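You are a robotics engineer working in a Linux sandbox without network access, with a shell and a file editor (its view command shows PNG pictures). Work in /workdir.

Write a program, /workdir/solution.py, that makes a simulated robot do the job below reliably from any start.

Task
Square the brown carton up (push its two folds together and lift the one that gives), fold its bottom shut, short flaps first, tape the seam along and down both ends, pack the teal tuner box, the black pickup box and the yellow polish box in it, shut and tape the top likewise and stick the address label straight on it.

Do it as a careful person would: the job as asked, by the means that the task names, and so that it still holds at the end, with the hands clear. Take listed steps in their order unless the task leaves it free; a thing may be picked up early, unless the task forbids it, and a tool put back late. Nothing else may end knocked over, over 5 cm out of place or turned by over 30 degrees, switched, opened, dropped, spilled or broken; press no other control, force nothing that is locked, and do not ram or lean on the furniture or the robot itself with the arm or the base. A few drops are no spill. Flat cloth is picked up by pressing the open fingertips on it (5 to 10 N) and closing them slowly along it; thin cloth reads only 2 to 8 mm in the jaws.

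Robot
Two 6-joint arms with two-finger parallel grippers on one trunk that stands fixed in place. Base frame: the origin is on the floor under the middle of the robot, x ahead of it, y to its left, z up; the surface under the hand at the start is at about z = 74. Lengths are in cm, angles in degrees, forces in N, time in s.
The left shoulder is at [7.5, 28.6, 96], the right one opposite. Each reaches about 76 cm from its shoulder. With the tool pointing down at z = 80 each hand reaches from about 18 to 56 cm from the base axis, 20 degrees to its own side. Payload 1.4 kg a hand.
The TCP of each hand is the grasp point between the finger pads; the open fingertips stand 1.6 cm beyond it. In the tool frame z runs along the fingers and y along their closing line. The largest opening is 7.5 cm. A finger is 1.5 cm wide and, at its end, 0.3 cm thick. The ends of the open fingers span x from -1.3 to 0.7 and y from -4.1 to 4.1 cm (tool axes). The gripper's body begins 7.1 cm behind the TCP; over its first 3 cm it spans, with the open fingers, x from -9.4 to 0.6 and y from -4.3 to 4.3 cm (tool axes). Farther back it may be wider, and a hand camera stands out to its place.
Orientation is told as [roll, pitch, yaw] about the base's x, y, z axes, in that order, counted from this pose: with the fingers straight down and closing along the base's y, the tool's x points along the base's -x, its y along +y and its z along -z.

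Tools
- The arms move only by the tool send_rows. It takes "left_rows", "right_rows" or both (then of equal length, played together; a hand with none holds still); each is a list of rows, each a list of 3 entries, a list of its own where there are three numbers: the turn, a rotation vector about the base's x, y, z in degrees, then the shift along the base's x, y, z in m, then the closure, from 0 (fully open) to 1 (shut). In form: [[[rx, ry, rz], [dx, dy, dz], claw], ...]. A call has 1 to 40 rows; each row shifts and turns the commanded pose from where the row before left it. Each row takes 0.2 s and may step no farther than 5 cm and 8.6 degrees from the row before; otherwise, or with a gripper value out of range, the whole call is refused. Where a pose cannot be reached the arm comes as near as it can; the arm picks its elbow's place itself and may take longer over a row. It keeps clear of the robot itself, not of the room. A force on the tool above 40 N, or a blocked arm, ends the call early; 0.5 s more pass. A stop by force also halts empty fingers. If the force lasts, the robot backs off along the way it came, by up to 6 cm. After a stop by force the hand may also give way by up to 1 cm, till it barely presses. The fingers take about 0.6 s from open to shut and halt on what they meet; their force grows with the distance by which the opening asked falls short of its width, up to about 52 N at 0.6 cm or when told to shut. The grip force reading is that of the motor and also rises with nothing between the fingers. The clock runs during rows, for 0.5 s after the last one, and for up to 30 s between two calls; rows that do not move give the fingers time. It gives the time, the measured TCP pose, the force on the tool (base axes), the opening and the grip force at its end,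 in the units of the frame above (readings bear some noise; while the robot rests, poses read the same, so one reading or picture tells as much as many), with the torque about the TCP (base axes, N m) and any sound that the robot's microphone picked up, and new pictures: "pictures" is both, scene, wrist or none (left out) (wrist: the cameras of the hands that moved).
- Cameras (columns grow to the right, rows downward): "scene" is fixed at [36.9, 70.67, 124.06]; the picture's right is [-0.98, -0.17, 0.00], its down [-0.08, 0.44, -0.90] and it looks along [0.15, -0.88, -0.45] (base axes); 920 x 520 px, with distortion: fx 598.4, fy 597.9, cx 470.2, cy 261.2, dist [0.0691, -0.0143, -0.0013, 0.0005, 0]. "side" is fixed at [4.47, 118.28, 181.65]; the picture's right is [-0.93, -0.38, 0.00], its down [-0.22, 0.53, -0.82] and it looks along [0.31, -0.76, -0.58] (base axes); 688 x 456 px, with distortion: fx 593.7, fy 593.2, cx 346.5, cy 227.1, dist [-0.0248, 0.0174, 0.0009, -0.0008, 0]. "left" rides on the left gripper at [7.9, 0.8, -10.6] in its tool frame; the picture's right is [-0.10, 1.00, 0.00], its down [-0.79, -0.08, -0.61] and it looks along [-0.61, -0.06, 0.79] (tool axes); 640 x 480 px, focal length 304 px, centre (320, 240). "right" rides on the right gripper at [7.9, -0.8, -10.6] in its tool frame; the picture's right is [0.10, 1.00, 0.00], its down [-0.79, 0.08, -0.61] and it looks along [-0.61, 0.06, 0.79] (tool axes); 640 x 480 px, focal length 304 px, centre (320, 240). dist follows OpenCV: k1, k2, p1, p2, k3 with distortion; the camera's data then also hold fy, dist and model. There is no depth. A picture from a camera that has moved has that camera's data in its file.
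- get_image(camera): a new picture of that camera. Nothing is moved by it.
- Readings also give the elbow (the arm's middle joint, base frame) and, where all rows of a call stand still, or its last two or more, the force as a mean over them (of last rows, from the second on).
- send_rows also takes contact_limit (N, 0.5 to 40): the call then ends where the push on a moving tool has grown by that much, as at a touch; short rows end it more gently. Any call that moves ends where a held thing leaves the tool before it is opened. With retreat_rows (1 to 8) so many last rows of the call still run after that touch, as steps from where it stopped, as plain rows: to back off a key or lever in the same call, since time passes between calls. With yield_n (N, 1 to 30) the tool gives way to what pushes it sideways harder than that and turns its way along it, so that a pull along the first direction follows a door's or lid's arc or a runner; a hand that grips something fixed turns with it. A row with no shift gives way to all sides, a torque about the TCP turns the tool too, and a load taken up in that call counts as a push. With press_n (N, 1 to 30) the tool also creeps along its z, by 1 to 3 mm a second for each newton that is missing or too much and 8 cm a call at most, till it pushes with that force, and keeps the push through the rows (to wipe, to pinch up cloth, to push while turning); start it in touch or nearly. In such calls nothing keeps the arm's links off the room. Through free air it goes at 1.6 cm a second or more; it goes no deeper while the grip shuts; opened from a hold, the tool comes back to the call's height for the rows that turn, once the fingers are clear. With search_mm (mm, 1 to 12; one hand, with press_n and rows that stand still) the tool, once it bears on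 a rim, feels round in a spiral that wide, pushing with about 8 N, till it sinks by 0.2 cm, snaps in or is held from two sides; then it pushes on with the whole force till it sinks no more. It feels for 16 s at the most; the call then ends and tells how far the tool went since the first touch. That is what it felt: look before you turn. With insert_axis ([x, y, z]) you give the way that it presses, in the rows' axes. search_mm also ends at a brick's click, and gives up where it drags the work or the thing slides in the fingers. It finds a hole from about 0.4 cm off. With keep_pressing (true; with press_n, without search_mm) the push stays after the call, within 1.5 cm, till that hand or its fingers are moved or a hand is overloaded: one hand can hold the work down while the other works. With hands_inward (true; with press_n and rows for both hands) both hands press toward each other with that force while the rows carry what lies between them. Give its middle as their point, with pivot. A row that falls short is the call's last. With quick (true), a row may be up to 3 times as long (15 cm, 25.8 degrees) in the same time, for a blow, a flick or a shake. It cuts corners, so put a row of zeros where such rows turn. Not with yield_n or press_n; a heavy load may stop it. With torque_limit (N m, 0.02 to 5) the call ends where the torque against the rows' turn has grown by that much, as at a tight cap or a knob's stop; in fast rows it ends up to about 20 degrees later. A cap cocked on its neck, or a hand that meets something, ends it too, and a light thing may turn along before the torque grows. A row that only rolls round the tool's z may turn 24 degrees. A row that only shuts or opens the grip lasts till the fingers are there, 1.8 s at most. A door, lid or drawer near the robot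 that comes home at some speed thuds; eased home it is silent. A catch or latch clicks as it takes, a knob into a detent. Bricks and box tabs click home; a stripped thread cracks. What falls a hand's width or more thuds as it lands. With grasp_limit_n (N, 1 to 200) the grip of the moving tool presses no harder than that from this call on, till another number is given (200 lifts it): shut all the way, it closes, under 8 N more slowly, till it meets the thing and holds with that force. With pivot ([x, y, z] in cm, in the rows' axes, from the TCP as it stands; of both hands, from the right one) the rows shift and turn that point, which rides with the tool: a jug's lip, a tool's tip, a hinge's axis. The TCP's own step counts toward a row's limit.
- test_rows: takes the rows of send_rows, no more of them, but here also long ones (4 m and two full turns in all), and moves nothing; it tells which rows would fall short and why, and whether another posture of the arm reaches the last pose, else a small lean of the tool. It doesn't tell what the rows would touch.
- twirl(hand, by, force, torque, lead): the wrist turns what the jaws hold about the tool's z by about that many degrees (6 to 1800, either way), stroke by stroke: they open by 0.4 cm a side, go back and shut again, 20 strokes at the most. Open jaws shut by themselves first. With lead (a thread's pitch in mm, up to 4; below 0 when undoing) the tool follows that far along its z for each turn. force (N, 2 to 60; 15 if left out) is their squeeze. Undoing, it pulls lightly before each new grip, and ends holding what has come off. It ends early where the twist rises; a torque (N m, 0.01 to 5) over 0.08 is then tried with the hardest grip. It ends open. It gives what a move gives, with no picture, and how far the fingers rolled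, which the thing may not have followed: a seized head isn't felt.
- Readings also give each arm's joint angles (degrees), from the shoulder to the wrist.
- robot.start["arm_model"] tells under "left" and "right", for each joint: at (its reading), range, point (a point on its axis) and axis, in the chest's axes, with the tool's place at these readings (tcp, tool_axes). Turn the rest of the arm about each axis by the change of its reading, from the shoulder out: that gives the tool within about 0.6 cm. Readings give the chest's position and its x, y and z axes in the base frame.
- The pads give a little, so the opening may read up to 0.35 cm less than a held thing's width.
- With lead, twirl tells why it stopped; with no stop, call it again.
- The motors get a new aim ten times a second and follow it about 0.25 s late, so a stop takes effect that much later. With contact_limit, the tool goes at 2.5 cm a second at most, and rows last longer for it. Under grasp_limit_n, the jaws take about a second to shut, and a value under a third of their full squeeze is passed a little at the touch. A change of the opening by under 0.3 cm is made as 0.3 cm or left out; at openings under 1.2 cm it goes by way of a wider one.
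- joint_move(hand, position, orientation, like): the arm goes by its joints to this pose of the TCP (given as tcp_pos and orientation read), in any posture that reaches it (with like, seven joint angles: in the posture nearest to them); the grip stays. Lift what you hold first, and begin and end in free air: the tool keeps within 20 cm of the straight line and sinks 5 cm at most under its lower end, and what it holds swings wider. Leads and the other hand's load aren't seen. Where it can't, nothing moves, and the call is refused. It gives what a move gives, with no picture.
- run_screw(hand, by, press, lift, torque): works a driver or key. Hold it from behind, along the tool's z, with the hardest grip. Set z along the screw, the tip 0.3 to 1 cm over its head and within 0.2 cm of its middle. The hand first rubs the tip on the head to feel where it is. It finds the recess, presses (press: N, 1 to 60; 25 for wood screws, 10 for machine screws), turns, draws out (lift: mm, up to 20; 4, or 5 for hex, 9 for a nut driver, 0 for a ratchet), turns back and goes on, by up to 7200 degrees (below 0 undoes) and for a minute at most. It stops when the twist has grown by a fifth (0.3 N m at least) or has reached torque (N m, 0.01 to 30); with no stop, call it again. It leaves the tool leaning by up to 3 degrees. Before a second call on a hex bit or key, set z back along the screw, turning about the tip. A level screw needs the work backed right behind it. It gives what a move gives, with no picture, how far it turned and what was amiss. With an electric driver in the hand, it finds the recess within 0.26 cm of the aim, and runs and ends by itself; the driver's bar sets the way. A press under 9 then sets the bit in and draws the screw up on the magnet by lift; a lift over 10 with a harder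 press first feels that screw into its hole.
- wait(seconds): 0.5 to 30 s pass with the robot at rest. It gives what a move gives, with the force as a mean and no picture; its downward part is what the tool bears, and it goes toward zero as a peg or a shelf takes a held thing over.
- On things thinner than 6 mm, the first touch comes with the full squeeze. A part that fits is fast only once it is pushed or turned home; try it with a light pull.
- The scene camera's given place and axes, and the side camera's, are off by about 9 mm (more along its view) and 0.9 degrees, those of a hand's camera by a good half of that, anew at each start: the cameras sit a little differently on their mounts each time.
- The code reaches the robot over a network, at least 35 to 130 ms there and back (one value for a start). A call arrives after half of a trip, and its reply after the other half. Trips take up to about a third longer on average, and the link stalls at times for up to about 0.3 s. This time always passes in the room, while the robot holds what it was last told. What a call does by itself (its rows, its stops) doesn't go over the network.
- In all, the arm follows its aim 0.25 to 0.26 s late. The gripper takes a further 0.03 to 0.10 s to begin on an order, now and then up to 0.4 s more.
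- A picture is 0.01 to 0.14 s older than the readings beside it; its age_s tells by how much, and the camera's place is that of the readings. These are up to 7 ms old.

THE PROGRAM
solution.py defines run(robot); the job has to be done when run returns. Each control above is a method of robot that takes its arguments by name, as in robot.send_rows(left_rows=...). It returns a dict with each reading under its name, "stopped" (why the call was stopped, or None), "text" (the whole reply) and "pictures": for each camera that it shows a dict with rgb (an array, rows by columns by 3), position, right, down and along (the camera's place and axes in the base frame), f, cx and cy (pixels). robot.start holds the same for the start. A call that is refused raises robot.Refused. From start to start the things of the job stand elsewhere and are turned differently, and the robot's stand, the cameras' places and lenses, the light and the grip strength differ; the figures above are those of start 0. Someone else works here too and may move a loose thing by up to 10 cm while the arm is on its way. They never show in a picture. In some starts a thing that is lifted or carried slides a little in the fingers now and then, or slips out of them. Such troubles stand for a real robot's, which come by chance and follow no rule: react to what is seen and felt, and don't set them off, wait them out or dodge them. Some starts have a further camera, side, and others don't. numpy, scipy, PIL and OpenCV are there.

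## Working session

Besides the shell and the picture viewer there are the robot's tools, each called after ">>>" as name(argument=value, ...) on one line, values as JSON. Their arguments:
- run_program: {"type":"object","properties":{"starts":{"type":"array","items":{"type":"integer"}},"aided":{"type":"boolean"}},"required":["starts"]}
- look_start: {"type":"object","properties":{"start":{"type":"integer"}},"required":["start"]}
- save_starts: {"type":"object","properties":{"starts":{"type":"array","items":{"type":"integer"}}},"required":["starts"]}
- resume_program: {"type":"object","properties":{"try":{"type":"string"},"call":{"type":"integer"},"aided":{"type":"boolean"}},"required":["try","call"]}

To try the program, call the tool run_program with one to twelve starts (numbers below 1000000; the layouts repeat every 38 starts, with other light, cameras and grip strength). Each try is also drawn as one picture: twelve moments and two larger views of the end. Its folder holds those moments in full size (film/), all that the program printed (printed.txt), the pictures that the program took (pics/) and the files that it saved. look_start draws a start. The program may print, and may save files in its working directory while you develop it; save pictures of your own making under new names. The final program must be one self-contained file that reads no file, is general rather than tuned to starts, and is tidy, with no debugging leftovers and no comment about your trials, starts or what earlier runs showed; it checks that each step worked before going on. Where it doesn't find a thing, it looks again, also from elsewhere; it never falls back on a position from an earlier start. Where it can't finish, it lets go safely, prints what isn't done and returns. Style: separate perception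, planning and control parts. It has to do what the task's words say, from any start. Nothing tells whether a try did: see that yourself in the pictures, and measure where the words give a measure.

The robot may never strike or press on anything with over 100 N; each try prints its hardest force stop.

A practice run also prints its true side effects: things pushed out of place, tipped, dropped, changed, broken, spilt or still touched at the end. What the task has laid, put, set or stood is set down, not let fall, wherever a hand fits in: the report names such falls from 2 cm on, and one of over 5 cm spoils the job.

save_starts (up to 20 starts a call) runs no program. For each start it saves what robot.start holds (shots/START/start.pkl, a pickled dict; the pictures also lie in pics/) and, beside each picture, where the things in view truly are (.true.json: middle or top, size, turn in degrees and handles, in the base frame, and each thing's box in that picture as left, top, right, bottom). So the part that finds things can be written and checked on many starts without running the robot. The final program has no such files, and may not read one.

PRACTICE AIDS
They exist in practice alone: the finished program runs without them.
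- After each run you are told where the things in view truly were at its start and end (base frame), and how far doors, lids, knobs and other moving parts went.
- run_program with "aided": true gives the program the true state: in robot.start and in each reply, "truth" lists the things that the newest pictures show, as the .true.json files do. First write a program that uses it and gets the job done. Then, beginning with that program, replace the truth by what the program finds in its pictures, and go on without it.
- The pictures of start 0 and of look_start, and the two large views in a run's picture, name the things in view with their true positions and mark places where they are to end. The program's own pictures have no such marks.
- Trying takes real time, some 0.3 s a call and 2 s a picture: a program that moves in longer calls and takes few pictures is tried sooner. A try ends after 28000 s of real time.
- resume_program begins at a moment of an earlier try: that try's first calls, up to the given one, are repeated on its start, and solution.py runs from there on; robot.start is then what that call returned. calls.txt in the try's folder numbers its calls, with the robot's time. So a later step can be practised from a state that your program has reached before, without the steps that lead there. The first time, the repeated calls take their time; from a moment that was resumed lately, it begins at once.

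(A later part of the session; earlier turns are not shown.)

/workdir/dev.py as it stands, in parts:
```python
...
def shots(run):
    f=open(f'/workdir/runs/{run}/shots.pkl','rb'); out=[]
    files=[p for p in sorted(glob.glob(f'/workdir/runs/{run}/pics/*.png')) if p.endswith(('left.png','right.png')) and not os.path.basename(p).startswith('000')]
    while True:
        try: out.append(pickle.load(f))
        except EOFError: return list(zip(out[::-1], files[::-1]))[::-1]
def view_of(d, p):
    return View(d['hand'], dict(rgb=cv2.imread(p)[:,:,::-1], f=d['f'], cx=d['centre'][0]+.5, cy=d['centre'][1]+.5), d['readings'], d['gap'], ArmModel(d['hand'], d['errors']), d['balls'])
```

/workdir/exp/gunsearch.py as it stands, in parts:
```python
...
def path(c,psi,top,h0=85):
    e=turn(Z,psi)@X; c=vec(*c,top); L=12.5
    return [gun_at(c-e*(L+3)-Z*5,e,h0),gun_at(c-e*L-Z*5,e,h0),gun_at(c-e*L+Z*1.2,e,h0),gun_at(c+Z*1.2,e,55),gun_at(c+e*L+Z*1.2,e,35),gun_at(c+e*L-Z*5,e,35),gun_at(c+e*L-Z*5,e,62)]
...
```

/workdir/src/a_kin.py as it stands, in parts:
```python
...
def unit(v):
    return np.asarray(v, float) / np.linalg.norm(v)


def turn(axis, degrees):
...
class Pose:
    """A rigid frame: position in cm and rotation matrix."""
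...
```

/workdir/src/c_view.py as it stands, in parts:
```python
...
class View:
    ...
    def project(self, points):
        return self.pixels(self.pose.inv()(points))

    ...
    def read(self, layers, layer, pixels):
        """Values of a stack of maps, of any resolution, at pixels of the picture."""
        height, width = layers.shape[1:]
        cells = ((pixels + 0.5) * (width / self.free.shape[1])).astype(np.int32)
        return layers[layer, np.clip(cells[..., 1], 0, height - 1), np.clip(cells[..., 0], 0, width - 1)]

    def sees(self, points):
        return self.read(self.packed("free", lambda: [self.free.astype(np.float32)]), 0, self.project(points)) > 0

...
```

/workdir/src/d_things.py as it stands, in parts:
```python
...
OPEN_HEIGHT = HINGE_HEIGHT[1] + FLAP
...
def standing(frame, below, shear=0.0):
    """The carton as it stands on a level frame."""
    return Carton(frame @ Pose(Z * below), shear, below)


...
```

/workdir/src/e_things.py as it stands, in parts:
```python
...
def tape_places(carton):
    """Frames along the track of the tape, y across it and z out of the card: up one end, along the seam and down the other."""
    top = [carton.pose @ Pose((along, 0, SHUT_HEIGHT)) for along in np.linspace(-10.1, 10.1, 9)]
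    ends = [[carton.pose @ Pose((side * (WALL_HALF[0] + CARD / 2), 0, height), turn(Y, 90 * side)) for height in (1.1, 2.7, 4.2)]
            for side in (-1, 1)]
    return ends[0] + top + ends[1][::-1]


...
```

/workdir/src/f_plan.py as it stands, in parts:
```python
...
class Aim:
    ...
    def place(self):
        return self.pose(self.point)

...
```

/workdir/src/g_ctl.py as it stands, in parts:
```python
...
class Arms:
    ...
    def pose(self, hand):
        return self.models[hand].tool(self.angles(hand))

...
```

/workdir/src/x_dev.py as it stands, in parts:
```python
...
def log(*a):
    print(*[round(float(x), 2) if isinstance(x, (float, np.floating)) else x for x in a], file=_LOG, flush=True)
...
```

View /workdir/runs/085_start14/film.png

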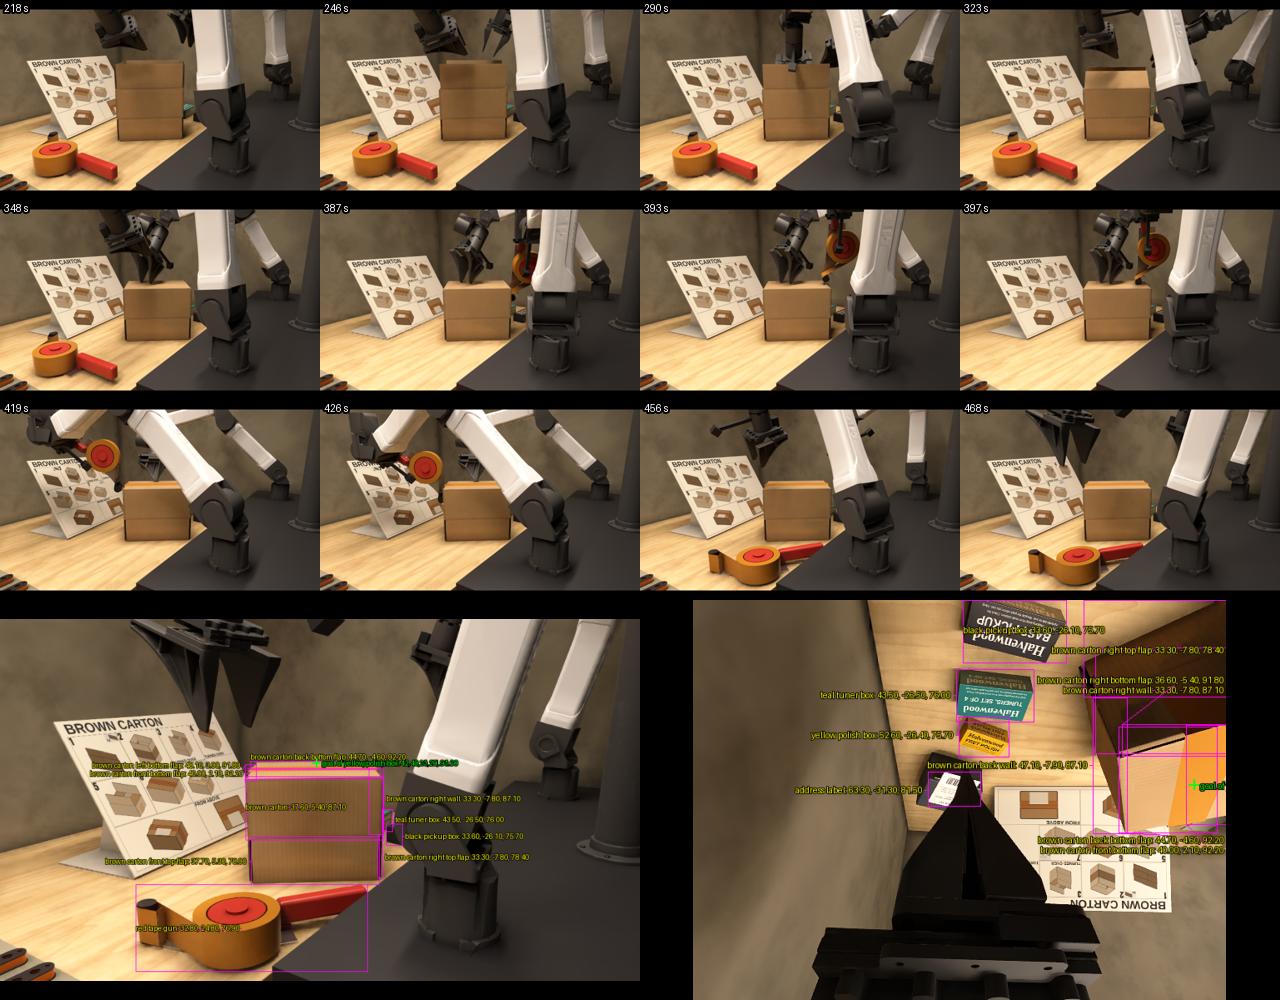

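```bash
cd /workdir && ls runs/085_start14/pics | tail -12; cat src/g_eyes.py src/h9_job.py; cat mont.py
```

```text
262_left.json
262_left.png
264_right.json
264_right.png
267_right.json
267_right.png
269_left.json
269_left.png
270_scene.json
270_scene.png
277_scene.json
277_scene.png


# ---------------------------------------------------------------- control: looking

SURVEY = ((34, -30, 100, -10, -5, 40), (36, -28, 104, -30, 15, 70), (48, -12, 98, 10, -25, 60), (28, -6, 90, -30, -15, 80),
          (42, -4, 96, 0, -45, 15), (44, -26, 98, 0, -35, -10), (34, -12, 104, 0, -18, 0), (32, -2, 96, 10, -20, -55),
          (34, 0, 108, 20, 10, -65), (36, -24, 90, 30, 15, -90), (32, -28, 106, 20, 0, -90), (42, -22, 106, 10, -20, -40))
UNSEEN = [Block(Pose((60, 0, TABLE_Z + 4)), (200, 200, 10)), Block(Pose((50, -62, 100)), (200, 40, 200)),
          Block(Pose((50, 0, TABLE_Z), turn(Y, 24)) @ Pose((10, 0, 14)), (20, 200, 30))]
SIGHT = unit(vec(0, -0.3, 1))


def mirrored(hand, x, y, z, roll, pitch, yaw, gap=None):
    """An aim that is given for the right hand, for either hand."""
    s = -SIDE[hand]
    return Aim(Pose((x, s * y, z), from_rpy((s * roll, pitch, s * yaw))), gap=gap)


REST = {hand: mirrored(hand, 30, -32, 104, 0, -20, 0) for hand in SIDE}


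def sight_options(hand, mount, target, distance, heading, drop, gap, here):
    """Ways to get a target into the free part of the hand's picture, seen about along a heading and from a height angle."""
    upright = tool_axes(SIGHT, X).T
    for swing, more, roll, back in itertools.product((0, -20, 20, -40, 40, -60, 60), (0, 12, -12, 25), range(-90, 91, 30), (0, 5)):
        way = turn(Z, heading + swing) @ turn(Y, drop + more) @ X
        axes = tool_axes(way, turn(Z, heading + swing) @ Y) @ turn(Z, roll) @ upright
        pose = Pose(target - way * (distance + back), axes) @ mount.inv()
        yield abs(swing) / 50 + abs(more) / 25 + back / 10 + here.gap(pose)[1] / 200, [Aim(pose, gap=gap)]


class Eyes:
    """Takes pictures with the hands' cameras and keeps track of where the things are."""

    def __init__(self, arms):
        self.arms, self.room = arms, arms.room
        self.places, self.table, self.carton, self.flaps, self.views = {}, None, None, None, []

    def survey(self):
        """Looks over the table from many sides, learns the arms' errors from the pictures and finds the things."""
        arms, views = self.arms, []
        self.room.blocks["surroundings"] = UNSEEN
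        for hand in SIDE:
            arms.travel(hand, REST[hand])
        for hand in SIDE:
            for spot in SURVEY:
                arms.travel(hand, mirrored(hand, *spot, FULL_GAP))
                views.append(arms.look(hand, slack=31))
            arms.travel(hand, REST[hand])
        arms.recalibrate(calibrate(views, match_features(views)))
        self.table = find_table(views)
        for name, thing in THINGS.items():
            self.note(name, find(thing, views, self.table) or self.seek(name))
        self.room.bound(self.table, find_leaflet(views, self.table), self.places[GUN])

    def note(self, name, pose):
        self.places[name] = pose
        self.room.put(name, pose)
        return pose

    def forget(self, name):
        self.places.pop(name, None)
        self.room.blocks.pop(name, None)

    def screens(self, *shown):
        return self.room.obstacles(("table", "surroundings", *shown))

    def look_at(self, hand, target, distance, heading=None, drop=52):
        """A view of a place; unless a heading is given, from the hand's own side."""
        arms = self.arms
        heading = Pose(R=tool_axes(Z, target - arm_base(hand))).yaw if heading is None else heading
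        options = sight_options(hand, arms.models[hand].mount, target, distance, heading, drop, arms.opening[hand], arms.pose(hand))
        aims = self.room.choose(hand, sorted(options, key=lambda option: option[0]), arms.posture(OTHER[hand]), arms.load[hand], least=2.0, enough=2.6)
        arms.travel(hand, aims[0])
        return arms.look(hand)

    def seek(self, name):
        """Looks over the whole table for a thing, with whichever hands are free to."""
        views = []
        hands = sorted(SIDE, key=lambda hand: (hand == "left") != (name == GUN))
        for hand in (hand for hand in hands if self.arms.aim[hand].push @ Z > -1):
            for x, y in ((35, 32), (55, 28), (45, 5), (30, 12)):
                try:
                    views.append(self.look_at(hand, vec(x, SIDE[hand] * y, TABLE_Z), 34))
                except Trouble:
                    continue
            self.arms.travel(hand, REST[hand])
            pose = find(THINGS[name], views, self.table, self.screens(name)) if views else None
            if pose:
                return pose
        raise Trouble(f"the {name} is not to be seen")

    def locate(self, name, views):
        """Where a thing lies now: near where it was, as some views show, or else wherever further looks find it."""
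        thing, last = THINGS[name], self.places[name]
        fit = Fit(thing.shape, views, self.screens(name))
        pose = fit.search(last, 1, 5)
        if fit.agreement(pose)[0] > 1.25 * SOUND_FIT:
            return self.note(name, pose)
        hand = views[0].hand
        wider = [self.look_at(hand, last.p, 32, heading) for heading in (None, 60 * SIDE[hand])]
        return self.note(name, find(thing, views + wider, self.table, self.screens(name)) or self.seek(name))

    def stays(self, name, *hands):
        """Whether a thing still lies where it was, as the hands see it from where they are."""
        last, before = self.places[name], [self.arms.aim[hand] for hand in hands]
        shift, spin = last.gap(self.locate(name, [self.arms.look(hand) for hand in hands]))
        if shift > 0.9 or spin > 4:
            return False
        self.note(name, last)
        for hand, aim in zip(hands, before):
            if aim is not self.arms.aim[hand]:
                self.arms.travel(hand, aim)
        return True

    def refresh(self, name, hand):
        """Looks at a thing that a hand has just let go of."""
        self.locate(name, [self.arms.look(hand)])

    def inspect(self, build, guess, states=(UPRIGHT,), hands=tuple(SIDE), shears=(3, 16)):
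        """Looks at the opened carton, which build makes for a shear in a level frame. Returns that frame and the shear."""
        middle, views = (guess @ build(0).pose).p, []
        for distance, heading, reach, swing in ((36, 50, 3, 10), (42, 10, 12, 40)):
            views += [self.look_at(hand, middle, distance, -SIDE[hand] * heading) for hand in hands]
            pose, shear, self.flaps, agreement = fit_carton(build, guess, views, states, self.screens(CARTON), reach, swing, shears)
            if agreement > SOUND_CARTON:
                self.views = views
                return pose, shear
        raise Trouble("the carton is not as it should be")

    def expect(self, carton, above=OPEN_HEIGHT):
        self.places.pop(CARTON, None)
        self.carton, self.room.blocks[CARTON] = carton, [carton.hull(above)]
        return carton

    def tube(self, middle):
        """The level frame under the middle of the lying carton, and its shear."""
        self.expect(lying(middle))
        middle, shear = self.inspect(functools.partial(lying, Pose()), middle, shears=(4, 18, 32))
        self.expect(lying(middle, shear))
        return middle, shear

    def standing(self, *states, hands=tuple(SIDE)):
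        """The carton, which stands about where it was expected, with its flaps about in one of some states."""
        below, highest = self.carton.below, min(np.hstack(state).min() for state in states)
        self.expect(self.carton, flap_height(highest))
        shears = (3, 16) if below == OPEN_HEIGHT and highest < 20 else (0,)
        frame, shear = self.inspect(functools.partial(standing, Pose(), below), self.carton.ground, states, hands, shears)
        return self.expect(standing(frame, below, shear), flap_height(self.flaps[1].min()))

    def tape(self):
        """For each place on the tape's track, whether there is tape on it."""
        carton = self.standing(SHUT, HALF_SHUT)
        views = self.views + [self.look_at(hand, carton.pose(9 * SIDE[hand], 0, 3), 26, carton.pose.yaw + swing, 45)
                              for hand, swing in (("right", 20), ("left", -130))]
        return np.array([tape_contrast(place, views) > TAPE_CONTRAST for place in tape_places(carton)])


# ---------------------------------------------------------------- the job

class Job:
    def __init__(self, robot):
        self.eyes = Eyes(Arms(robot, Room()))
        self.arms, self.room = self.eyes.arms, self.eyes.room
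        self.squaring, self.carrying, self.folding = Squaring(self.eyes), Carrying(self.eyes), Folding(self.eyes)
        self.taping, self.packing, self.labelling = Taping(self.eyes), Packing(self.eyes), Labelling(self.eyes)
        self.bench = self.lying = self.gun_home = None

    def do(self, step, tries=3):
        """Does a step; after a mishap the hands let go, and it is begun again from what is seen then."""
        for attempt in range(tries):
            try:
                return step(again=attempt > 0)
            except Trouble:
                self.let_go()
                if attempt == tries - 1:
                    raise

    def let_go(self):
        """Takes the hands clear of the work, and lays the tape gun down."""
        arms = self.arms
        for hand in SIDE:
            arms.come_off(hand)
        for hand in ("right", "left") * 2:
            try:
                if hand == "left" and arms.load[hand] is not None:
                    self.taping.lay_down()
                if arms.aim[hand].pose.gap(REST[hand].pose)[0] > 1:
                    arms.travel(hand, REST[hand])
            except Trouble:
                arms.come_off(hand)

    def look_round(self, again):
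        self.eyes.survey()
        self.bench, self.gun_home = plan_work_place(self.room, self.eyes.table), self.eyes.places[GUN]

    def square_up(self, again):
        self.lying = self.squaring.true_up(self.squaring.square())

    def stand_up(self, again):
        self.carrying.stand_up(self.bench)
        self.carrying.shift(self.bench)

    def fold(self, again):
        if again:
            self.eyes.standing(*FLAP_STATES)
        self.folding.fold()

    def tape(self, again):
        if again:
            self.eyes.standing(HALF_SHUT, SHUT)
            if GUN not in self.room.blocks:
                self.eyes.note(GUN, self.eyes.seek(GUN))
        aside = self.folding.hold_down()
        self.taping.pick_up()
        self.taping.tape(aside)
        self.taping.lay_down()
        if not self.eyes.tape().all():
            raise Trouble("the tape does not lie along the whole seam and down both ends")

    def turn_over(self, again):
        if again:
            self.eyes.standing(SHUT)
        self.carrying.turn_over()
        self.carrying.shift(self.bench)

    def pack(self, again):
        self.arms.travel("left", REST["left"])
        for name in BOXES:
            self.packing.pack(name)
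        self.eyes.standing(UPRIGHT)

    def label(self, again):
        self.arms.travel("left", REST["left"])
        style, spot = self.labelling.peel()
        self.labelling.lay(style, spot)
        self.labelling.press(spot)

    def tidy_up(self, again):
        self.taping.swing([self.gun_home])
        for hand in SIDE:
            self.arms.travel(hand, REST[hand])
#!/usr/bin/env python3
import sys
from PIL import Image, ImageDraw
# usage: mont.py out cols width files...
out,cols,w=sys.argv[1],int(sys.argv[2]),int(sys.argv[3]); fs=sys.argv[4:]
ims=[Image.open(f).convert('RGB') for f in fs]
ims=[im.resize((w,int(im.height*w/im.width)),Image.LANCZOS) for im in ims]
h=max(im.height for im in ims); rows=(len(ims)+cols-1)//cols
M=Image.new('RGB',(w*cols,h*rows))
for k,(im,f) in enumerate(zip(ims,fs)):
    ImageDraw.Draw(im).text((4,4),f.split('/')[-1][:-4],fill=(0,255,0))
    M.paste(im,((k%cols)*w,(k//cols)*h))
M.save(out)
```

```bash
cd /workdir && P=runs/085_start14/pics; python3 mont.py pics/m.png 2 640 $P/262_left.png $P/264_right.png $P/267_right.png $P/269_left.png; grep -n "def tape_places" -A32 src/e_things.py; sed -n 1,200p dev.py | grep -n "^def " 
```

```text
165:def tape_places(carton):
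166-    """Frames along the track of the tape, y across it and z out of the card: up one end, along the seam and down the other."""
167-    top = [carton.pose @ Pose((along, 0, SHUT_HEIGHT)) for along in np.linspace(-10.1, 10.1, 9)]
168-    ends = [[carton.pose @ Pose((side * (WALL_HALF[0] + CARD / 2), 0, height), turn(Y, 90 * side)) for height in (1.1, 2.7, 4.2)]
169-            for side in (-1, 1)]
170-    return ends[0] + top + ends[1][::-1]
171-
172-
173-def tape_contrast(place, views):
174-    """By how much less blue the track is than the card beside it, in the view that shows it best."""
175-    track, card = (place(np.array([(along, side * off, 0) for along in (-0.4, 0.4) for off in offs for side in (1, -1)]))
176-                   for offs in ((0.9, 1.4), (4.0, 5.0)))
177-    contrasts = [0.0]
178-    for view in views:
179-        if unit(view.pose.p - place.p) @ place.R[:, 2] > 0.25 and view.sees(np.vstack([track, card])).all():
180-            blue = view.chroma(cv2.blur(view.rgb, (3, 3)))[1][None]
181-            contrasts.append(float(np.median(view.read(blue, 0, view.project(card))) - np.median(view.read(blue, 0, view.project(track)))))
182-    return max(contrasts)
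5:def load(path):
7:def campose(d):
10:def proj(d,pts,P=None):
13:def truth(i):
18:def draw(im,uv,col=(255,0,0),closed=True):
20:def save(im,name='/workdir/pics/m.png'): cv2.imwrite(name,im[:,:,::-1])
21:def grid(ims,cols,w=None):
28:def replies(run):
33:def projd(d,pts):
36:def why(room, hand, aim, other=None, load=None, touched=(), ignore=(), lim=2):
45:def true_carton(T):
51:def tool_of(r, h): return ArmModel(h, CAL35[h]).tool(np.delete(np.array(r[h + "_joint angles"], float), 2))
53:def survey(run):
58:def calibrated(s,run='069'):
63:def overlay(v,shape,pose,zoom=None,size=400,screens=()):
71:def ortho(V,P,xr,yr,res=0.1,stat=np.nanmedian):
77:def gridl(im,xr,yr,res,step=2):
83:def layout(i):
95:def room_of(W):
100:def state(run, step):
103:def tools(run, step, n):
107:def shots(run):
113:def view_of(d, p):
```

View /workdir/pics/m.png

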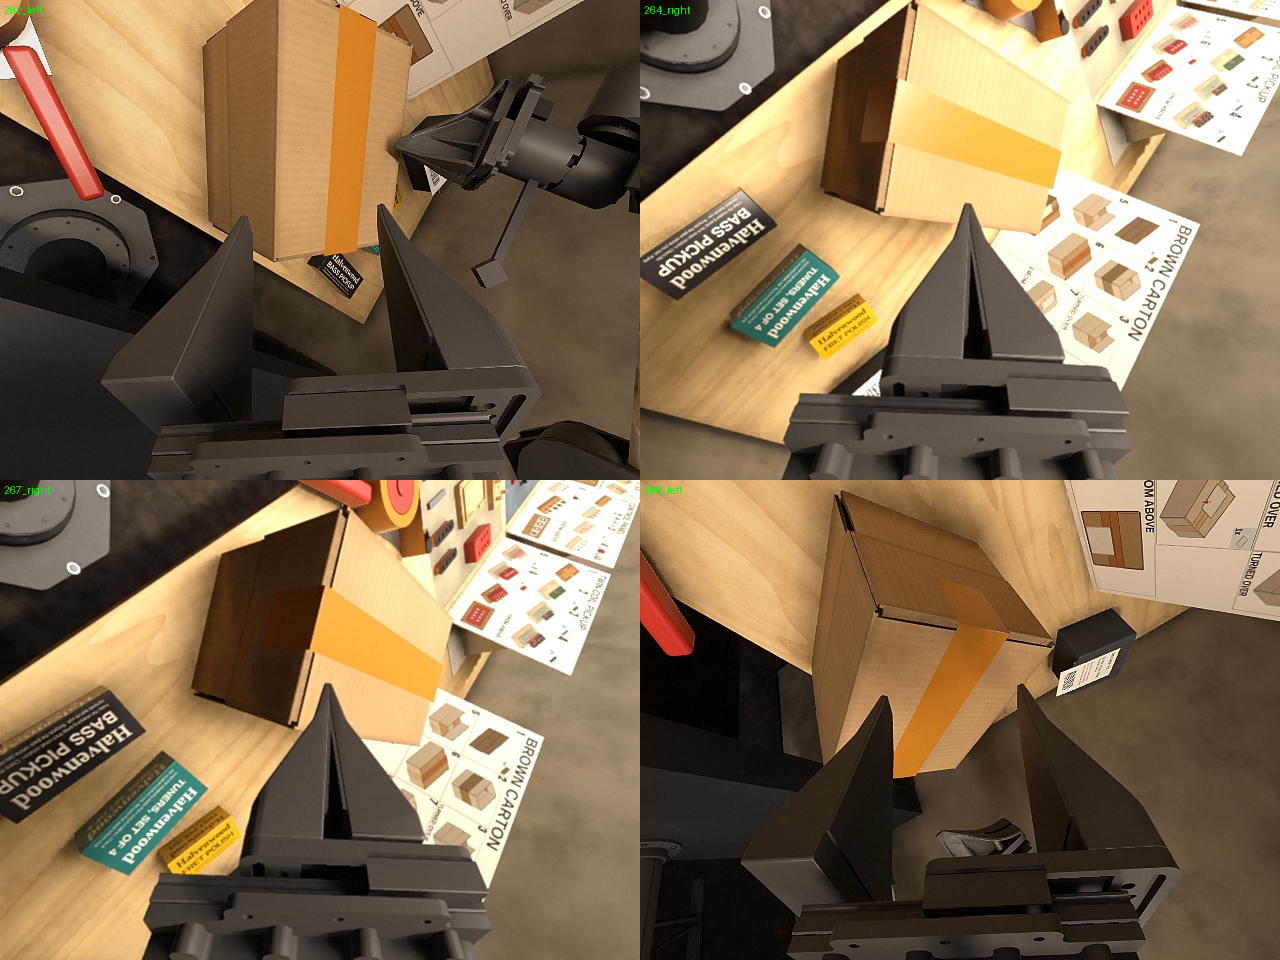

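```bash
cd /workdir
sed -n 95,125p dev.py; cat src/c_view.py; cat src/x_dev.py
```

```text
def room_of(W):
    room=Room()
    for n in THINGS: room.put(n,W[n])
    e=W.get('table',(W[GUN].p[0]-20,W[GUN].p[1]-77)); room.bound(Block(Pose((e[0]+50,e[1]+100,54)),(100,200,40)),W.get('leaflet',Pose((e[0]+41,e[1]+49,74))),W[GUN]); return room
FULL=[i for i in range(38) if all(layout(i)[n] is not None for n in THINGS)]
def state(run, step):
    G={}; exec(open('/workdir/src/x_dev.py').read().split('def _data')[0].replace('open("log.txt", "w")','None'), globals())
    return unplain(pickle.load(open(f'/workdir/runs/{run}/{step}.pkl','rb')))
def tools(run, step, n):
    M=state(run,step)['arms']['models']; r=[x for x in replies(run) if x[0]==n][0][1]
    return {h:M[h].tool(np.delete(np.array(r[h+'_joint angles'],float),2)) for h in SIDE}, r

def shots(run):
    f=open(f'/workdir/runs/{run}/shots.pkl','rb'); out=[]
    files=[p for p in sorted(glob.glob(f'/workdir/runs/{run}/pics/*.png')) if p.endswith(('left.png','right.png')) and not os.path.basename(p).startswith('000')]
    while True:
        try: out.append(pickle.load(f))
        except EOFError: return list(zip(out[::-1], files[::-1]))[::-1]
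def view_of(d, p):
    return View(d['hand'], dict(rgb=cv2.imread(p)[:,:,::-1], f=d['f'], cx=d['centre'][0]+.5, cy=d['centre'][1]+.5), d['readings'], d['gap'], ArmModel(d['hand'], d['errors']), d['balls'])


# ---------------------------------------------------------------- perception: pictures

TINTS = {"card": ((0.14, 0.62), (-0.85, -0.22), (2.5, 9)), "tape": ((0.3, 1.0), (-9, -0.8), (2.5, 9)),
         "red": ((0.55, 9), (-0.5, 9), (2.5, 9)), "teal": ((-9, -0.12), (-0.3, 0.3), (2.5, 9)),
         "yellow": ((0.05, 0.5), (-9, -0.85), (3, 9)), "dark": ((-0.15, 0.24), (-0.26, 0.3), (0, 5.15)),
         "white": ((-0.12, 0.17), (-0.25, 0.2), (4.75, 9))}
EDGE_TURNS = 8
EDGE_FLOOR = (0.15, 0.25, 0.35)


def edge_turn(run):
    """Which of a view's edge maps holds the edges that run along the given directions in the picture."""
    return np.rint(np.arctan2(run[..., 0], -run[..., 1]) / np.pi * EDGE_TURNS).astype(int) % EDGE_TURNS


class View:
    """One picture of a hand camera, with the joint readings and the opening of the jaws at which it was taken."""

    def __init__(self, hand, picture, readings, gap, model, balls=(), slack=9):
        self.hand, self.readings, self.gap, self.balls = hand, readings, gap, balls
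        self.rgb = np.ascontiguousarray(picture["rgb"], np.uint8)
        self.f, self.centre = float(picture["f"]), vec(picture["cx"] - 0.5, picture["cy"] - 0.5)
        self.pose = model.camera(readings)
        self.mask(model, slack)

    def mask(self, model, slack=9):
        """Masks the hand itself, with some pixels to spare, and the balls that stand for what else of the robot is in the way."""
        self.free, self.maps = np.ones(self.rgb.shape[:2], np.uint8), {}
        fingers = FINGER_OUTLINE[:, :3] + np.outer(FINGER_OUTLINE[:, 3], Y * self.gap)
        for part in (fingers[FINGER_OUTLINE[:, 3] > 0], fingers[FINGER_OUTLINE[:, 3] < 0], CARRIAGE.corners()):
            cv2.fillPoly(self.free, [cv2.convexHull(self.pixels(model.mount.inv()(part)).astype(np.int32))], 0)
        for *middle, radius in self.balls:
            place = self.pose.inv()(middle)
            if place[2] > max(radius + 1, np.linalg.norm(place) / 2):
                cv2.circle(self.free, tuple(map(int, self.pixels(place))), int(self.f * radius / place[2]), 0, -1)
        self.free = cv2.erode(self.free, np.ones((slack, slack), np.uint8))

    def project(self, points):
        return self.pixels(self.pose.inv()(points))

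    def pixels(self, local):
        return self.centre + self.f * local[..., :2] / np.maximum(local[..., 2:], 0.5)

    def local_rays(self, pixels):
        flat = (np.asarray(pixels, float) - self.centre) / self.f
        rays = np.concatenate([flat, np.ones(flat.shape[:-1] + (1,))], axis=-1)
        return rays / np.linalg.norm(rays, axis=-1, keepdims=True)

    def read(self, layers, layer, pixels):
        """Values of a stack of maps, of any resolution, at pixels of the picture."""
        height, width = layers.shape[1:]
        cells = ((pixels + 0.5) * (width / self.free.shape[1])).astype(np.int32)
        return layers[layer, np.clip(cells[..., 1], 0, height - 1), np.clip(cells[..., 0], 0, width - 1)]

    def sees(self, points):
        return self.read(self.packed("free", lambda: [self.free.astype(np.float32)]), 0, self.project(points)) > 0

    def packed(self, key, make):
        """A stack of maps from -100 to 100, zero on the rim and where the robot is in the way."""
        if key not in self.maps:
            layers = np.array([np.rint(100 * layer).astype(np.int8) for layer in make()])
            free = cv2.resize(self.free * 255, layers.shape[:0:-1], interpolation=cv2.INTER_AREA) > 200
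            free[[0, -1]] = free[:, [0, -1]] = False
            self.maps[key] = layers * free
        return self.maps[key]

    def chroma(self, rgb):
        """Logarithms of red and of blue over green, and of the brightness."""
        red, green, blue = cv2.split(np.log(rgb.astype(np.float32) + 6))
        return red - green, blue - green, (red + green + blue) / 3

    def tints(self):
        """For each tint, how well the pixels have it."""
        def make():
            channels = self.chroma(cv2.pyrDown(self.rgb))
            for ranges in TINTS.values():
                inside = [np.minimum(value - low, high - value) / soft for value, (low, high), soft in zip(channels, ranges, (0.04, 0.05, 0.15))]
                yield np.clip(np.min(inside, axis=0), -1, 1)

        return self.packed("tints", make)

    def edges(self, level):
        """For each direction across an edge, how well the pixels lie on one; higher levels forgive more."""
        def sharp():
            channels = [cv2.GaussianBlur(c, (0, 0), blur) * gain for c, blur, gain in
                        zip(self.chroma(cv2.add(self.rgb, (12, 12, 12, 0))), (1.4, 1.4, 0.9), (1.0, 0.8, 1.0))]
            slopes = [(cv2.Sobel(c, -1, 1, 0, scale=1 / 8), cv2.Sobel(c, -1, 0, 1, scale=1 / 8)) for c in channels]
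            xx, xy, yy = (cv2.GaussianBlur(sum(s[i] * s[j] for s in slopes), (0, 0), 0.7) for i, j in ((0, 0), (0, 1), (1, 1)))
            size = np.sqrt(xx + yy)
            height = (size / (cv2.dilate(size, np.ones((5, 5), np.uint8)) + 0.008)) ** 2 / (xx + yy + 1e-9)
            for angle in 2 * np.pi * np.arange(EDGE_TURNS) / EDGE_TURNS:
                yield height * np.maximum((xx - yy) * math.cos(angle) + 2 * xy * math.sin(angle), 0) - EDGE_FLOOR[0]

        def widened():
            for layer in self.edges(level - 1):
                wide = cv2.dilate(layer.astype(np.float32) / 100, np.ones((3, 3), np.uint8))
                yield cv2.pyrDown(wide) + EDGE_FLOOR[level - 1] - EDGE_FLOOR[level]

        return self.packed(level, widened if level else sharp)


# ---- development helpers (not part of the final program)
import time, pickle, os, sys, traceback
np.set_printoptions(precision=1, suppress=True, linewidth=200)
_LOG = open("log.txt", "w")
def log(*a):
    print(*[round(float(x), 2) if isinstance(x, (float, np.floating)) else x for x in a], file=_LOG, flush=True)
_KINDS = {c.__name__: c for c in (Pose, Block, Drum, Aim, ArmModel, Carton)}
def plain(o):
    if type(o).__name__ in _KINDS: return {"__k": type(o).__name__, **{k: plain(v) for k, v in vars(o).items()}}
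    if isinstance(o, dict): return {k: plain(v) for k, v in o.items()}
    if isinstance(o, (list, tuple)): return type(o)(plain(v) for v in o)
    return o
def unplain(o):
    if isinstance(o, dict) and "__k" in o:
        r = object.__new__(_KINDS[o["__k"]]); vars(r).update({k: unplain(v) for k, v in o.items() if k != "__k"}); return r
    if isinstance(o, dict): return {k: unplain(v) for k, v in o.items()}
    if isinstance(o, (list, tuple)): return type(o)(unplain(v) for v in o)
    return o
def _data(o): return {k: plain(v) for k, v in vars(o).items() if k not in ("robot", "room", "arms", "eyes", "reply", "random", "views") and not isinstance(v, Skill) and not callable(v) or isinstance(v, Pose)}
def _parts(job): return dict(job=job, arms=job.arms, room=job.room, eyes=job.eyes, **{k: v for k, v in vars(job).items() if isinstance(v, Skill)})
class Spy:
    def __init__(s, robot):
        s.robot, s.start, s.Refused, s.n, s.truth, s.arms, s.wall, s.offset = robot, robot.start, robot.Refused, 0, {}, None, None, np.zeros(3)
        s.take(robot.start); s.dump = open("replies.pkl", "wb"); s.shots = open("shots.pkl", "wb"); s.pics = 0
    def take(s, r):
        for t in r.get("truth", []) or []:
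            s.truth[t["name"]] = dict(t, n=s.n)
            if t["name"].endswith("wall"): s.axis = np.array(t["axis"]); s.wall = round(180 - t["now"], 1) if "back" in t["name"] else t["now"]
    def get_image(s, **k):
        r = s.robot.get_image(**k); s.n += 1; s.take(r); return r
    def wait(s, **k):
        s.n += 1; return s.robot.wait(**k)
    def send_rows(s, **k):
        r = s.robot.send_rows(**k); s.n += 1; s.take(r)
        pickle.dump((s.n, {a: b for a, b in r.items() if a != "pictures"}, dict(s.truth)), s.dump); s.dump.flush()
        line = f"#{s.n} t{r['t']:.0f}"
        for h in SIDE:
            if h + "_rows" in k:
                P = s.arms.models[h].tool(np.delete(np.array(r[h + "_joint angles"], float), 2))
                line += f" {h[0]} {P(FINGERTIP)} F{np.linalg.norm(r[h + '_force']):.0f} g{r[h + '_finger_gap']}"
        extra = [l[:160] for l in r["text"].split("\n") if l and not l.startswith(("t:", "left_", "right_", "chest", "left joints", "right joints", "truth", "stops so far"))]
        log(line, "w", s.wall, r["stopped"] or "", *extra)
        return r
    def carton(s):
        c = s.truth["brown carton"]; ey = -unit(s.axis); ex = turn(Z, c["yaw"]) @ X; ex = unit(ex - ey * (ex @ ey)); ez = np.cross(ex, ey)
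        w = math.radians(s.wall)
        return Pose(np.array(c["centre"]) + s.offset + ez * (0.17 + 8 * math.sin(w)) + ex * 8 * math.cos(w), np.column_stack([ex, -ez, ey]))
    def state(s, cam="scene"):
        if cam: s.get_image(camera=cam)
        T = s.truth
        if "brown carton" not in T or s.wall is None: return
        K = s.carton(); now = lambda end: [round(T.get(f"brown carton {w} {end} flap", {}).get("now", -99)) for w in ("left", "right", "front", "back")]
        log("   TRUE", K.p, round(K.yaw % 180, 1), "up", round(math.degrees(math.acos(np.clip(K.R[2, 2], -1, 1)))), "wall", s.wall, "B", now("bottom"), "T", now("top"))
def watch(cls, name, after=None, before=None):
    f = getattr(cls, name)
    def g(self, *a, **k):
        if before: before(self, *a, **k)
        r = f(self, *a, **k)
        if after: after(self, r, *a, **k)
        return r
    setattr(cls, name, g)
def watch_fn(name, after):
    f = globals()[name]
    def g(*a, **k):
        t = time.process_time(); r = f(*a, **k); after(r, time.process_time() - t, *a, **k); return r
    globals()[name] = g
TRUE_NAMES = {CARTON: ("brown carton", 0, 360), GUN: ("red tape gun", 0, 360), LABEL: ("address label", 90, 360), **{n: (n, 0, 180) for n in BOXES}}
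def rig(robot, resume=None):
    spy = Spy(robot); job = Job(spy); spy.arms = job.arms
    if resume:
        state = pickle.load(open("/workdir/runs/" + resume + ".pkl", "rb")); spy.n, spy.offset = state["n"], state["offset"]; spy.truth = {**state["truth"], **spy.truth}
        for k, o in _parts(job).items(): vars(o).update(unplain(state.get(k, {})))
    def shot(arms, v, *a, **k):
        pickle.dump(dict(n=spy.n, hand=v.hand, readings=v.readings, gap=v.gap, balls=v.balls, f=v.f, centre=v.centre, errors=arms.models[v.hand].errors,
                         jpg=cv2.imencode(".png", v.rgb)[1] if spy.n < 0 else None, truth=dict(spy.truth), offset=spy.offset), spy.shots); spy.shots.flush()
    watch(Arms, "look", shot)
    def noted(eyes, r, name, pose):
        tn, dy, per = TRUE_NAMES[name]; t = spy.truth.get(tn)
        if t: log("   note", name, pose.p[:2], round(pose.yaw), "err", (pose.p - t["centre"] - spy.offset)[:2], round(wrap(pose.yaw - t["yaw"] - dy, per), 1))
    watch(Eyes, "note", noted)
    def surveyed(eyes, r):
        d = [eyes.places[n].p - spy.truth[t[0]]["centre"] for n, t in TRUE_NAMES.items() if t[0] in spy.truth]
        if d: spy.offset = np.median(d, axis=0) * (1, 1, 0)
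        log("   offset", spy.offset, "table", eyes.table.corners()[0, :2], [np.round(m.errors[:6], 1) for m in eyes.arms.models.values()])
    watch(Eyes, "survey", surveyed)
    watch_fn("find_leaflet", lambda r, t, views, table: pickle.dump((dict(leaflet=(r.p, r.R), table=table.corners()[0, :2]), spy.truth), open("world.pkl", "wb")))
    def fitted(r, t, build, guess, views, *a):
        K = r[0] @ build(r[1]).pose; log("   SEEN", K.p, round(K.yaw % 180, 1), "shear", r[1], r[2].astype(int).ravel(), "agree", r[3], "views", len(views), "cpu", t); spy.state(None)
    watch_fn("fit_carton", fitted)
    def mishap(job):
        e = sys.exc_info()[1]; log("!  MISHAP", e, [f"{f.name}:{f.lineno}" for f in traceback.extract_tb(e.__traceback__)[1:]]); spy.state()
    watch(Job, "let_go", before=mishap)
    watch(Eyes, "tape", lambda eyes, r: log("   TAPE", np.array(CONTRASTS[-15:]).round(2).tolist()))
    CONTRASTS = []; watch_fn("tape_contrast", lambda r, t, *a: CONTRASTS.append(r))
    watch(Fit, "agreement", lambda fit, r, pose: spy.n > 70 and len(fit.shape.spots) and log("   agree", np.round(np.array(r) * 100)))
    return spy, job
TRIES = 3
def play(spy, job, steps):
    for step in steps.split():
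        pickle.dump(dict({k: _data(o) for k, o in _parts(job).items()}, n=spy.n, offset=spy.offset, truth=spy.truth), open(f"{step}.pkl", "wb"))
        log("==", step, "from call", spy.n, "cpu", round(time.process_time()))
        try: job.do(getattr(job, step.rstrip("2")), TRIES)
        except Trouble as e:
            log("!! TROUBLE", e, [f"{f.name}:{f.lineno}" for f in traceback.extract_tb(e.__traceback__)[1:]]); print("trouble in", step, e); spy.state(); return False
        except Exception:
            log(traceback.format_exc()); raise
    pickle.dump(dict({k: _data(o) for k, o in _parts(job).items()}, n=spy.n, offset=spy.offset, truth=spy.truth), open("end.pkl", "wb"))
    log("== end from call", spy.n, "cpu", round(time.process_time())); print("all done"); return True
```

```bash
cd /workdir && cat > /tmp/t4.py <<'E'
import sys; sys.path.insert(0,'/workdir')
from dev import *
np.set_printoptions(precision=2,suppress=True,linewidth=220)
S=shots('085_start14'); print([(d['n'],os.path.basename(p)) for d,p in S])
V=[view_of(d,p) for d,p in S]
K=standing(Pose((42.4,-1.2,74),turn(Z,35.3)),OPEN_HEIGHT,0)
def prof(view,place):
    lg=np.log(cv2.blur(view.rgb,(3,3)).astype(np.float32)+6).transpose(2,0,1)
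    out=[]
    for side in (1,-1):
        P=[place(np.array([(a,side*o,0) for a in (-0.5,0,0.5) for o in offs])) for offs in ((1.0,1.4,1.8),(3.1,3.5,3.9))]
        if not view.sees(np.vstack(P)).all() or unit(view.pose.p-place.p)@place.R[:,2]<0.25: out.append(np.full(3,np.nan)); continue
        a,b=(np.array([np.median(view.read(lg,c,view.project(p))) for c in range(3)]) for p in P)
        out.append(a-b)
    return out
for v,(d,p) in zip(V,S):
    if d['n']<222 and d['n']>170: continue
    print(p)
    for k,pl in enumerate(tape_places(K)):
        o=prof(v,pl)
        if not np.isnan(o).all(): print('  ',k,*o)
E
python3 /tmp/t4.py
```

```text
[(169, '203_left.png'), (172, '206_left.png'), (179, '213_left.png'), (181, '216_left.png'), (224, '260_left.png'), (226, '262_left.png'), (228, '264_right.png'), (230, '267_right.png'), (232, '269_left.png')]
/workdir/runs/085_start14/pics/203_left.png
   3 [-0.02 -0.02 -0.02] [0.08 0.09 0.11]
   4 [-0.02 -0.01 -0.01] [0.09 0.1  0.1 ]
   5 [-0.   -0.01 -0.01] [0.07 0.08 0.11]
   6 [-0.03 -0.03 -0.04] [0.55 0.61 0.66]
   7 [-0.13 -0.14 -0.16] [nan nan nan]
   9 [-0.09 -0.09 -0.1 ] [nan nan nan]
   10 [-0.08 -0.09 -0.09] [nan nan nan]
   11 [0.01 0.   0.03] [nan nan nan]
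/workdir/runs/085_start14/pics/260_left.png
/workdir/runs/085_start14/pics/262_left.png
   3 [ 0.04 -0.18 -0.92] [ 0.05 -0.18 -0.92]
   4 [ 0.01 -0.21 -0.93] [ 0.05 -0.17 -0.89]
   5 [ 0.   -0.22 -0.98] [nan nan nan]
   6 [-0.01 -0.23 -1.  ] [ 0.08 -0.13 -0.91]
   7 [ 0.   -0.21 -1.  ] [ 0.07 -0.14 -0.89]
   8 [ 0.02 -0.2  -0.96] [ 0.05 -0.15 -0.94]
   9 [ 0.   -0.22 -1.  ] [ 0.06 -0.16 -0.95]
   10 [ 0.01 -0.21 -1.02] [ 0.06 -0.15 -0.97]
   11 [ 0.04 -0.17 -0.98] [ 0.06 -0.15 -0.97]
/workdir/runs/085_start14/pics/264_right.png
   0 [ 0.24  0.14 -0.05] [0.45 0.41 0.37]
   1 [ 0.17  0.   -0.2 ] [0.39 0.36 0.31]
   2 [ 0.07 -0.19 -0.47] [0.2  0.11 0.07]
   3 [ 0.    0.01 -0.02] [ 0.   -0.03 -0.17]
   4 [ 0.   -0.1  -0.32] [ 0.   -0.09 -0.39]
   5 [ 0.   -0.17 -0.56] [ 0.   -0.09 -0.52]
   6 [ 0.   -0.19 -0.67] [-0.   -0.11 -0.62]
   7 [ 0.   -0.18 -0.72] [ 0.   -0.12 -0.68]
   8 [ 0.   -0.17 -0.73] [ 0.   -0.13 -0.73]
   9 [ 0.   -0.2  -0.78] [ 0.   -0.14 -0.76]
   10 [ 0.   -0.19 -0.79] [ 0.   -0.13 -0.75]
   11 [ 0.   -0.17 -0.79] [ 0.04 -0.1  -0.75]
/workdir/runs/085_start14/pics/267_right.png
   0 [ 0.1  -0.15 -0.64] [ 0.19 -0.03 -0.49]
   1 [ 0.08 -0.18 -0.64] [ 0.21 -0.06 -0.44]
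   2 [ 0.02 -0.25 -0.74] [ 0.13 -0.15 -0.74]
   3 [ 0.   -0.16 -0.65] [nan nan nan]
   4 [ 0.   -0.18 -0.74] [nan nan nan]
   5 [ 0.   -0.21 -0.8 ] [ 0.   -0.12 -0.71]
   6 [ 0.   -0.21 -0.8 ] [ 0.   -0.12 -0.74]
   7 [ 0.   -0.18 -0.76] [ 0.   -0.12 -0.73]
   8 [ 0.   -0.18 -0.76] [ 0.   -0.14 -0.72]
   9 [ 0.   -0.19 -0.76] [ 0.   -0.14 -0.73]
   10 [ 0.   -0.18 -0.74] [ 0.   -0.13 -0.73]
   11 [ 0.   -0.14 -0.68] [ 0.   -0.23 -0.93]
/workdir/runs/085_start14/pics/269_left.png
   3 [nan nan nan] [ 0.04 -0.18 -0.94]
   4 [nan nan nan] [ 0.05 -0.17 -0.91]
   5 [nan nan nan] [ 0.08 -0.14 -0.9 ]
   6 [nan nan nan] [ 0.08 -0.14 -0.91]
   7 [nan nan nan] [ 0.04 -0.18 -0.95]
   8 [ 0.04 -0.18 -0.95] [ 0.04 -0.19 -0.97]
   9 [ 0.07 -0.14 -0.9 ] [ 0.05 -0.17 -0.92]
   10 [ 0.06 -0.15 -0.87] [ 0.01 -0.2  -0.95]
   11 [ 0.04 -0.19 -0.9 ] [-0.04 -0.27 -1.06]
   12 [ 0.12  0.   -0.17] [0.16 0.09 0.02]
   13 [ 0.14  0.02 -0.15] [0.17 0.1  0.  ]
   14 [ 0.13  0.01 -0.22] [0.18 0.11 0.  ]
```

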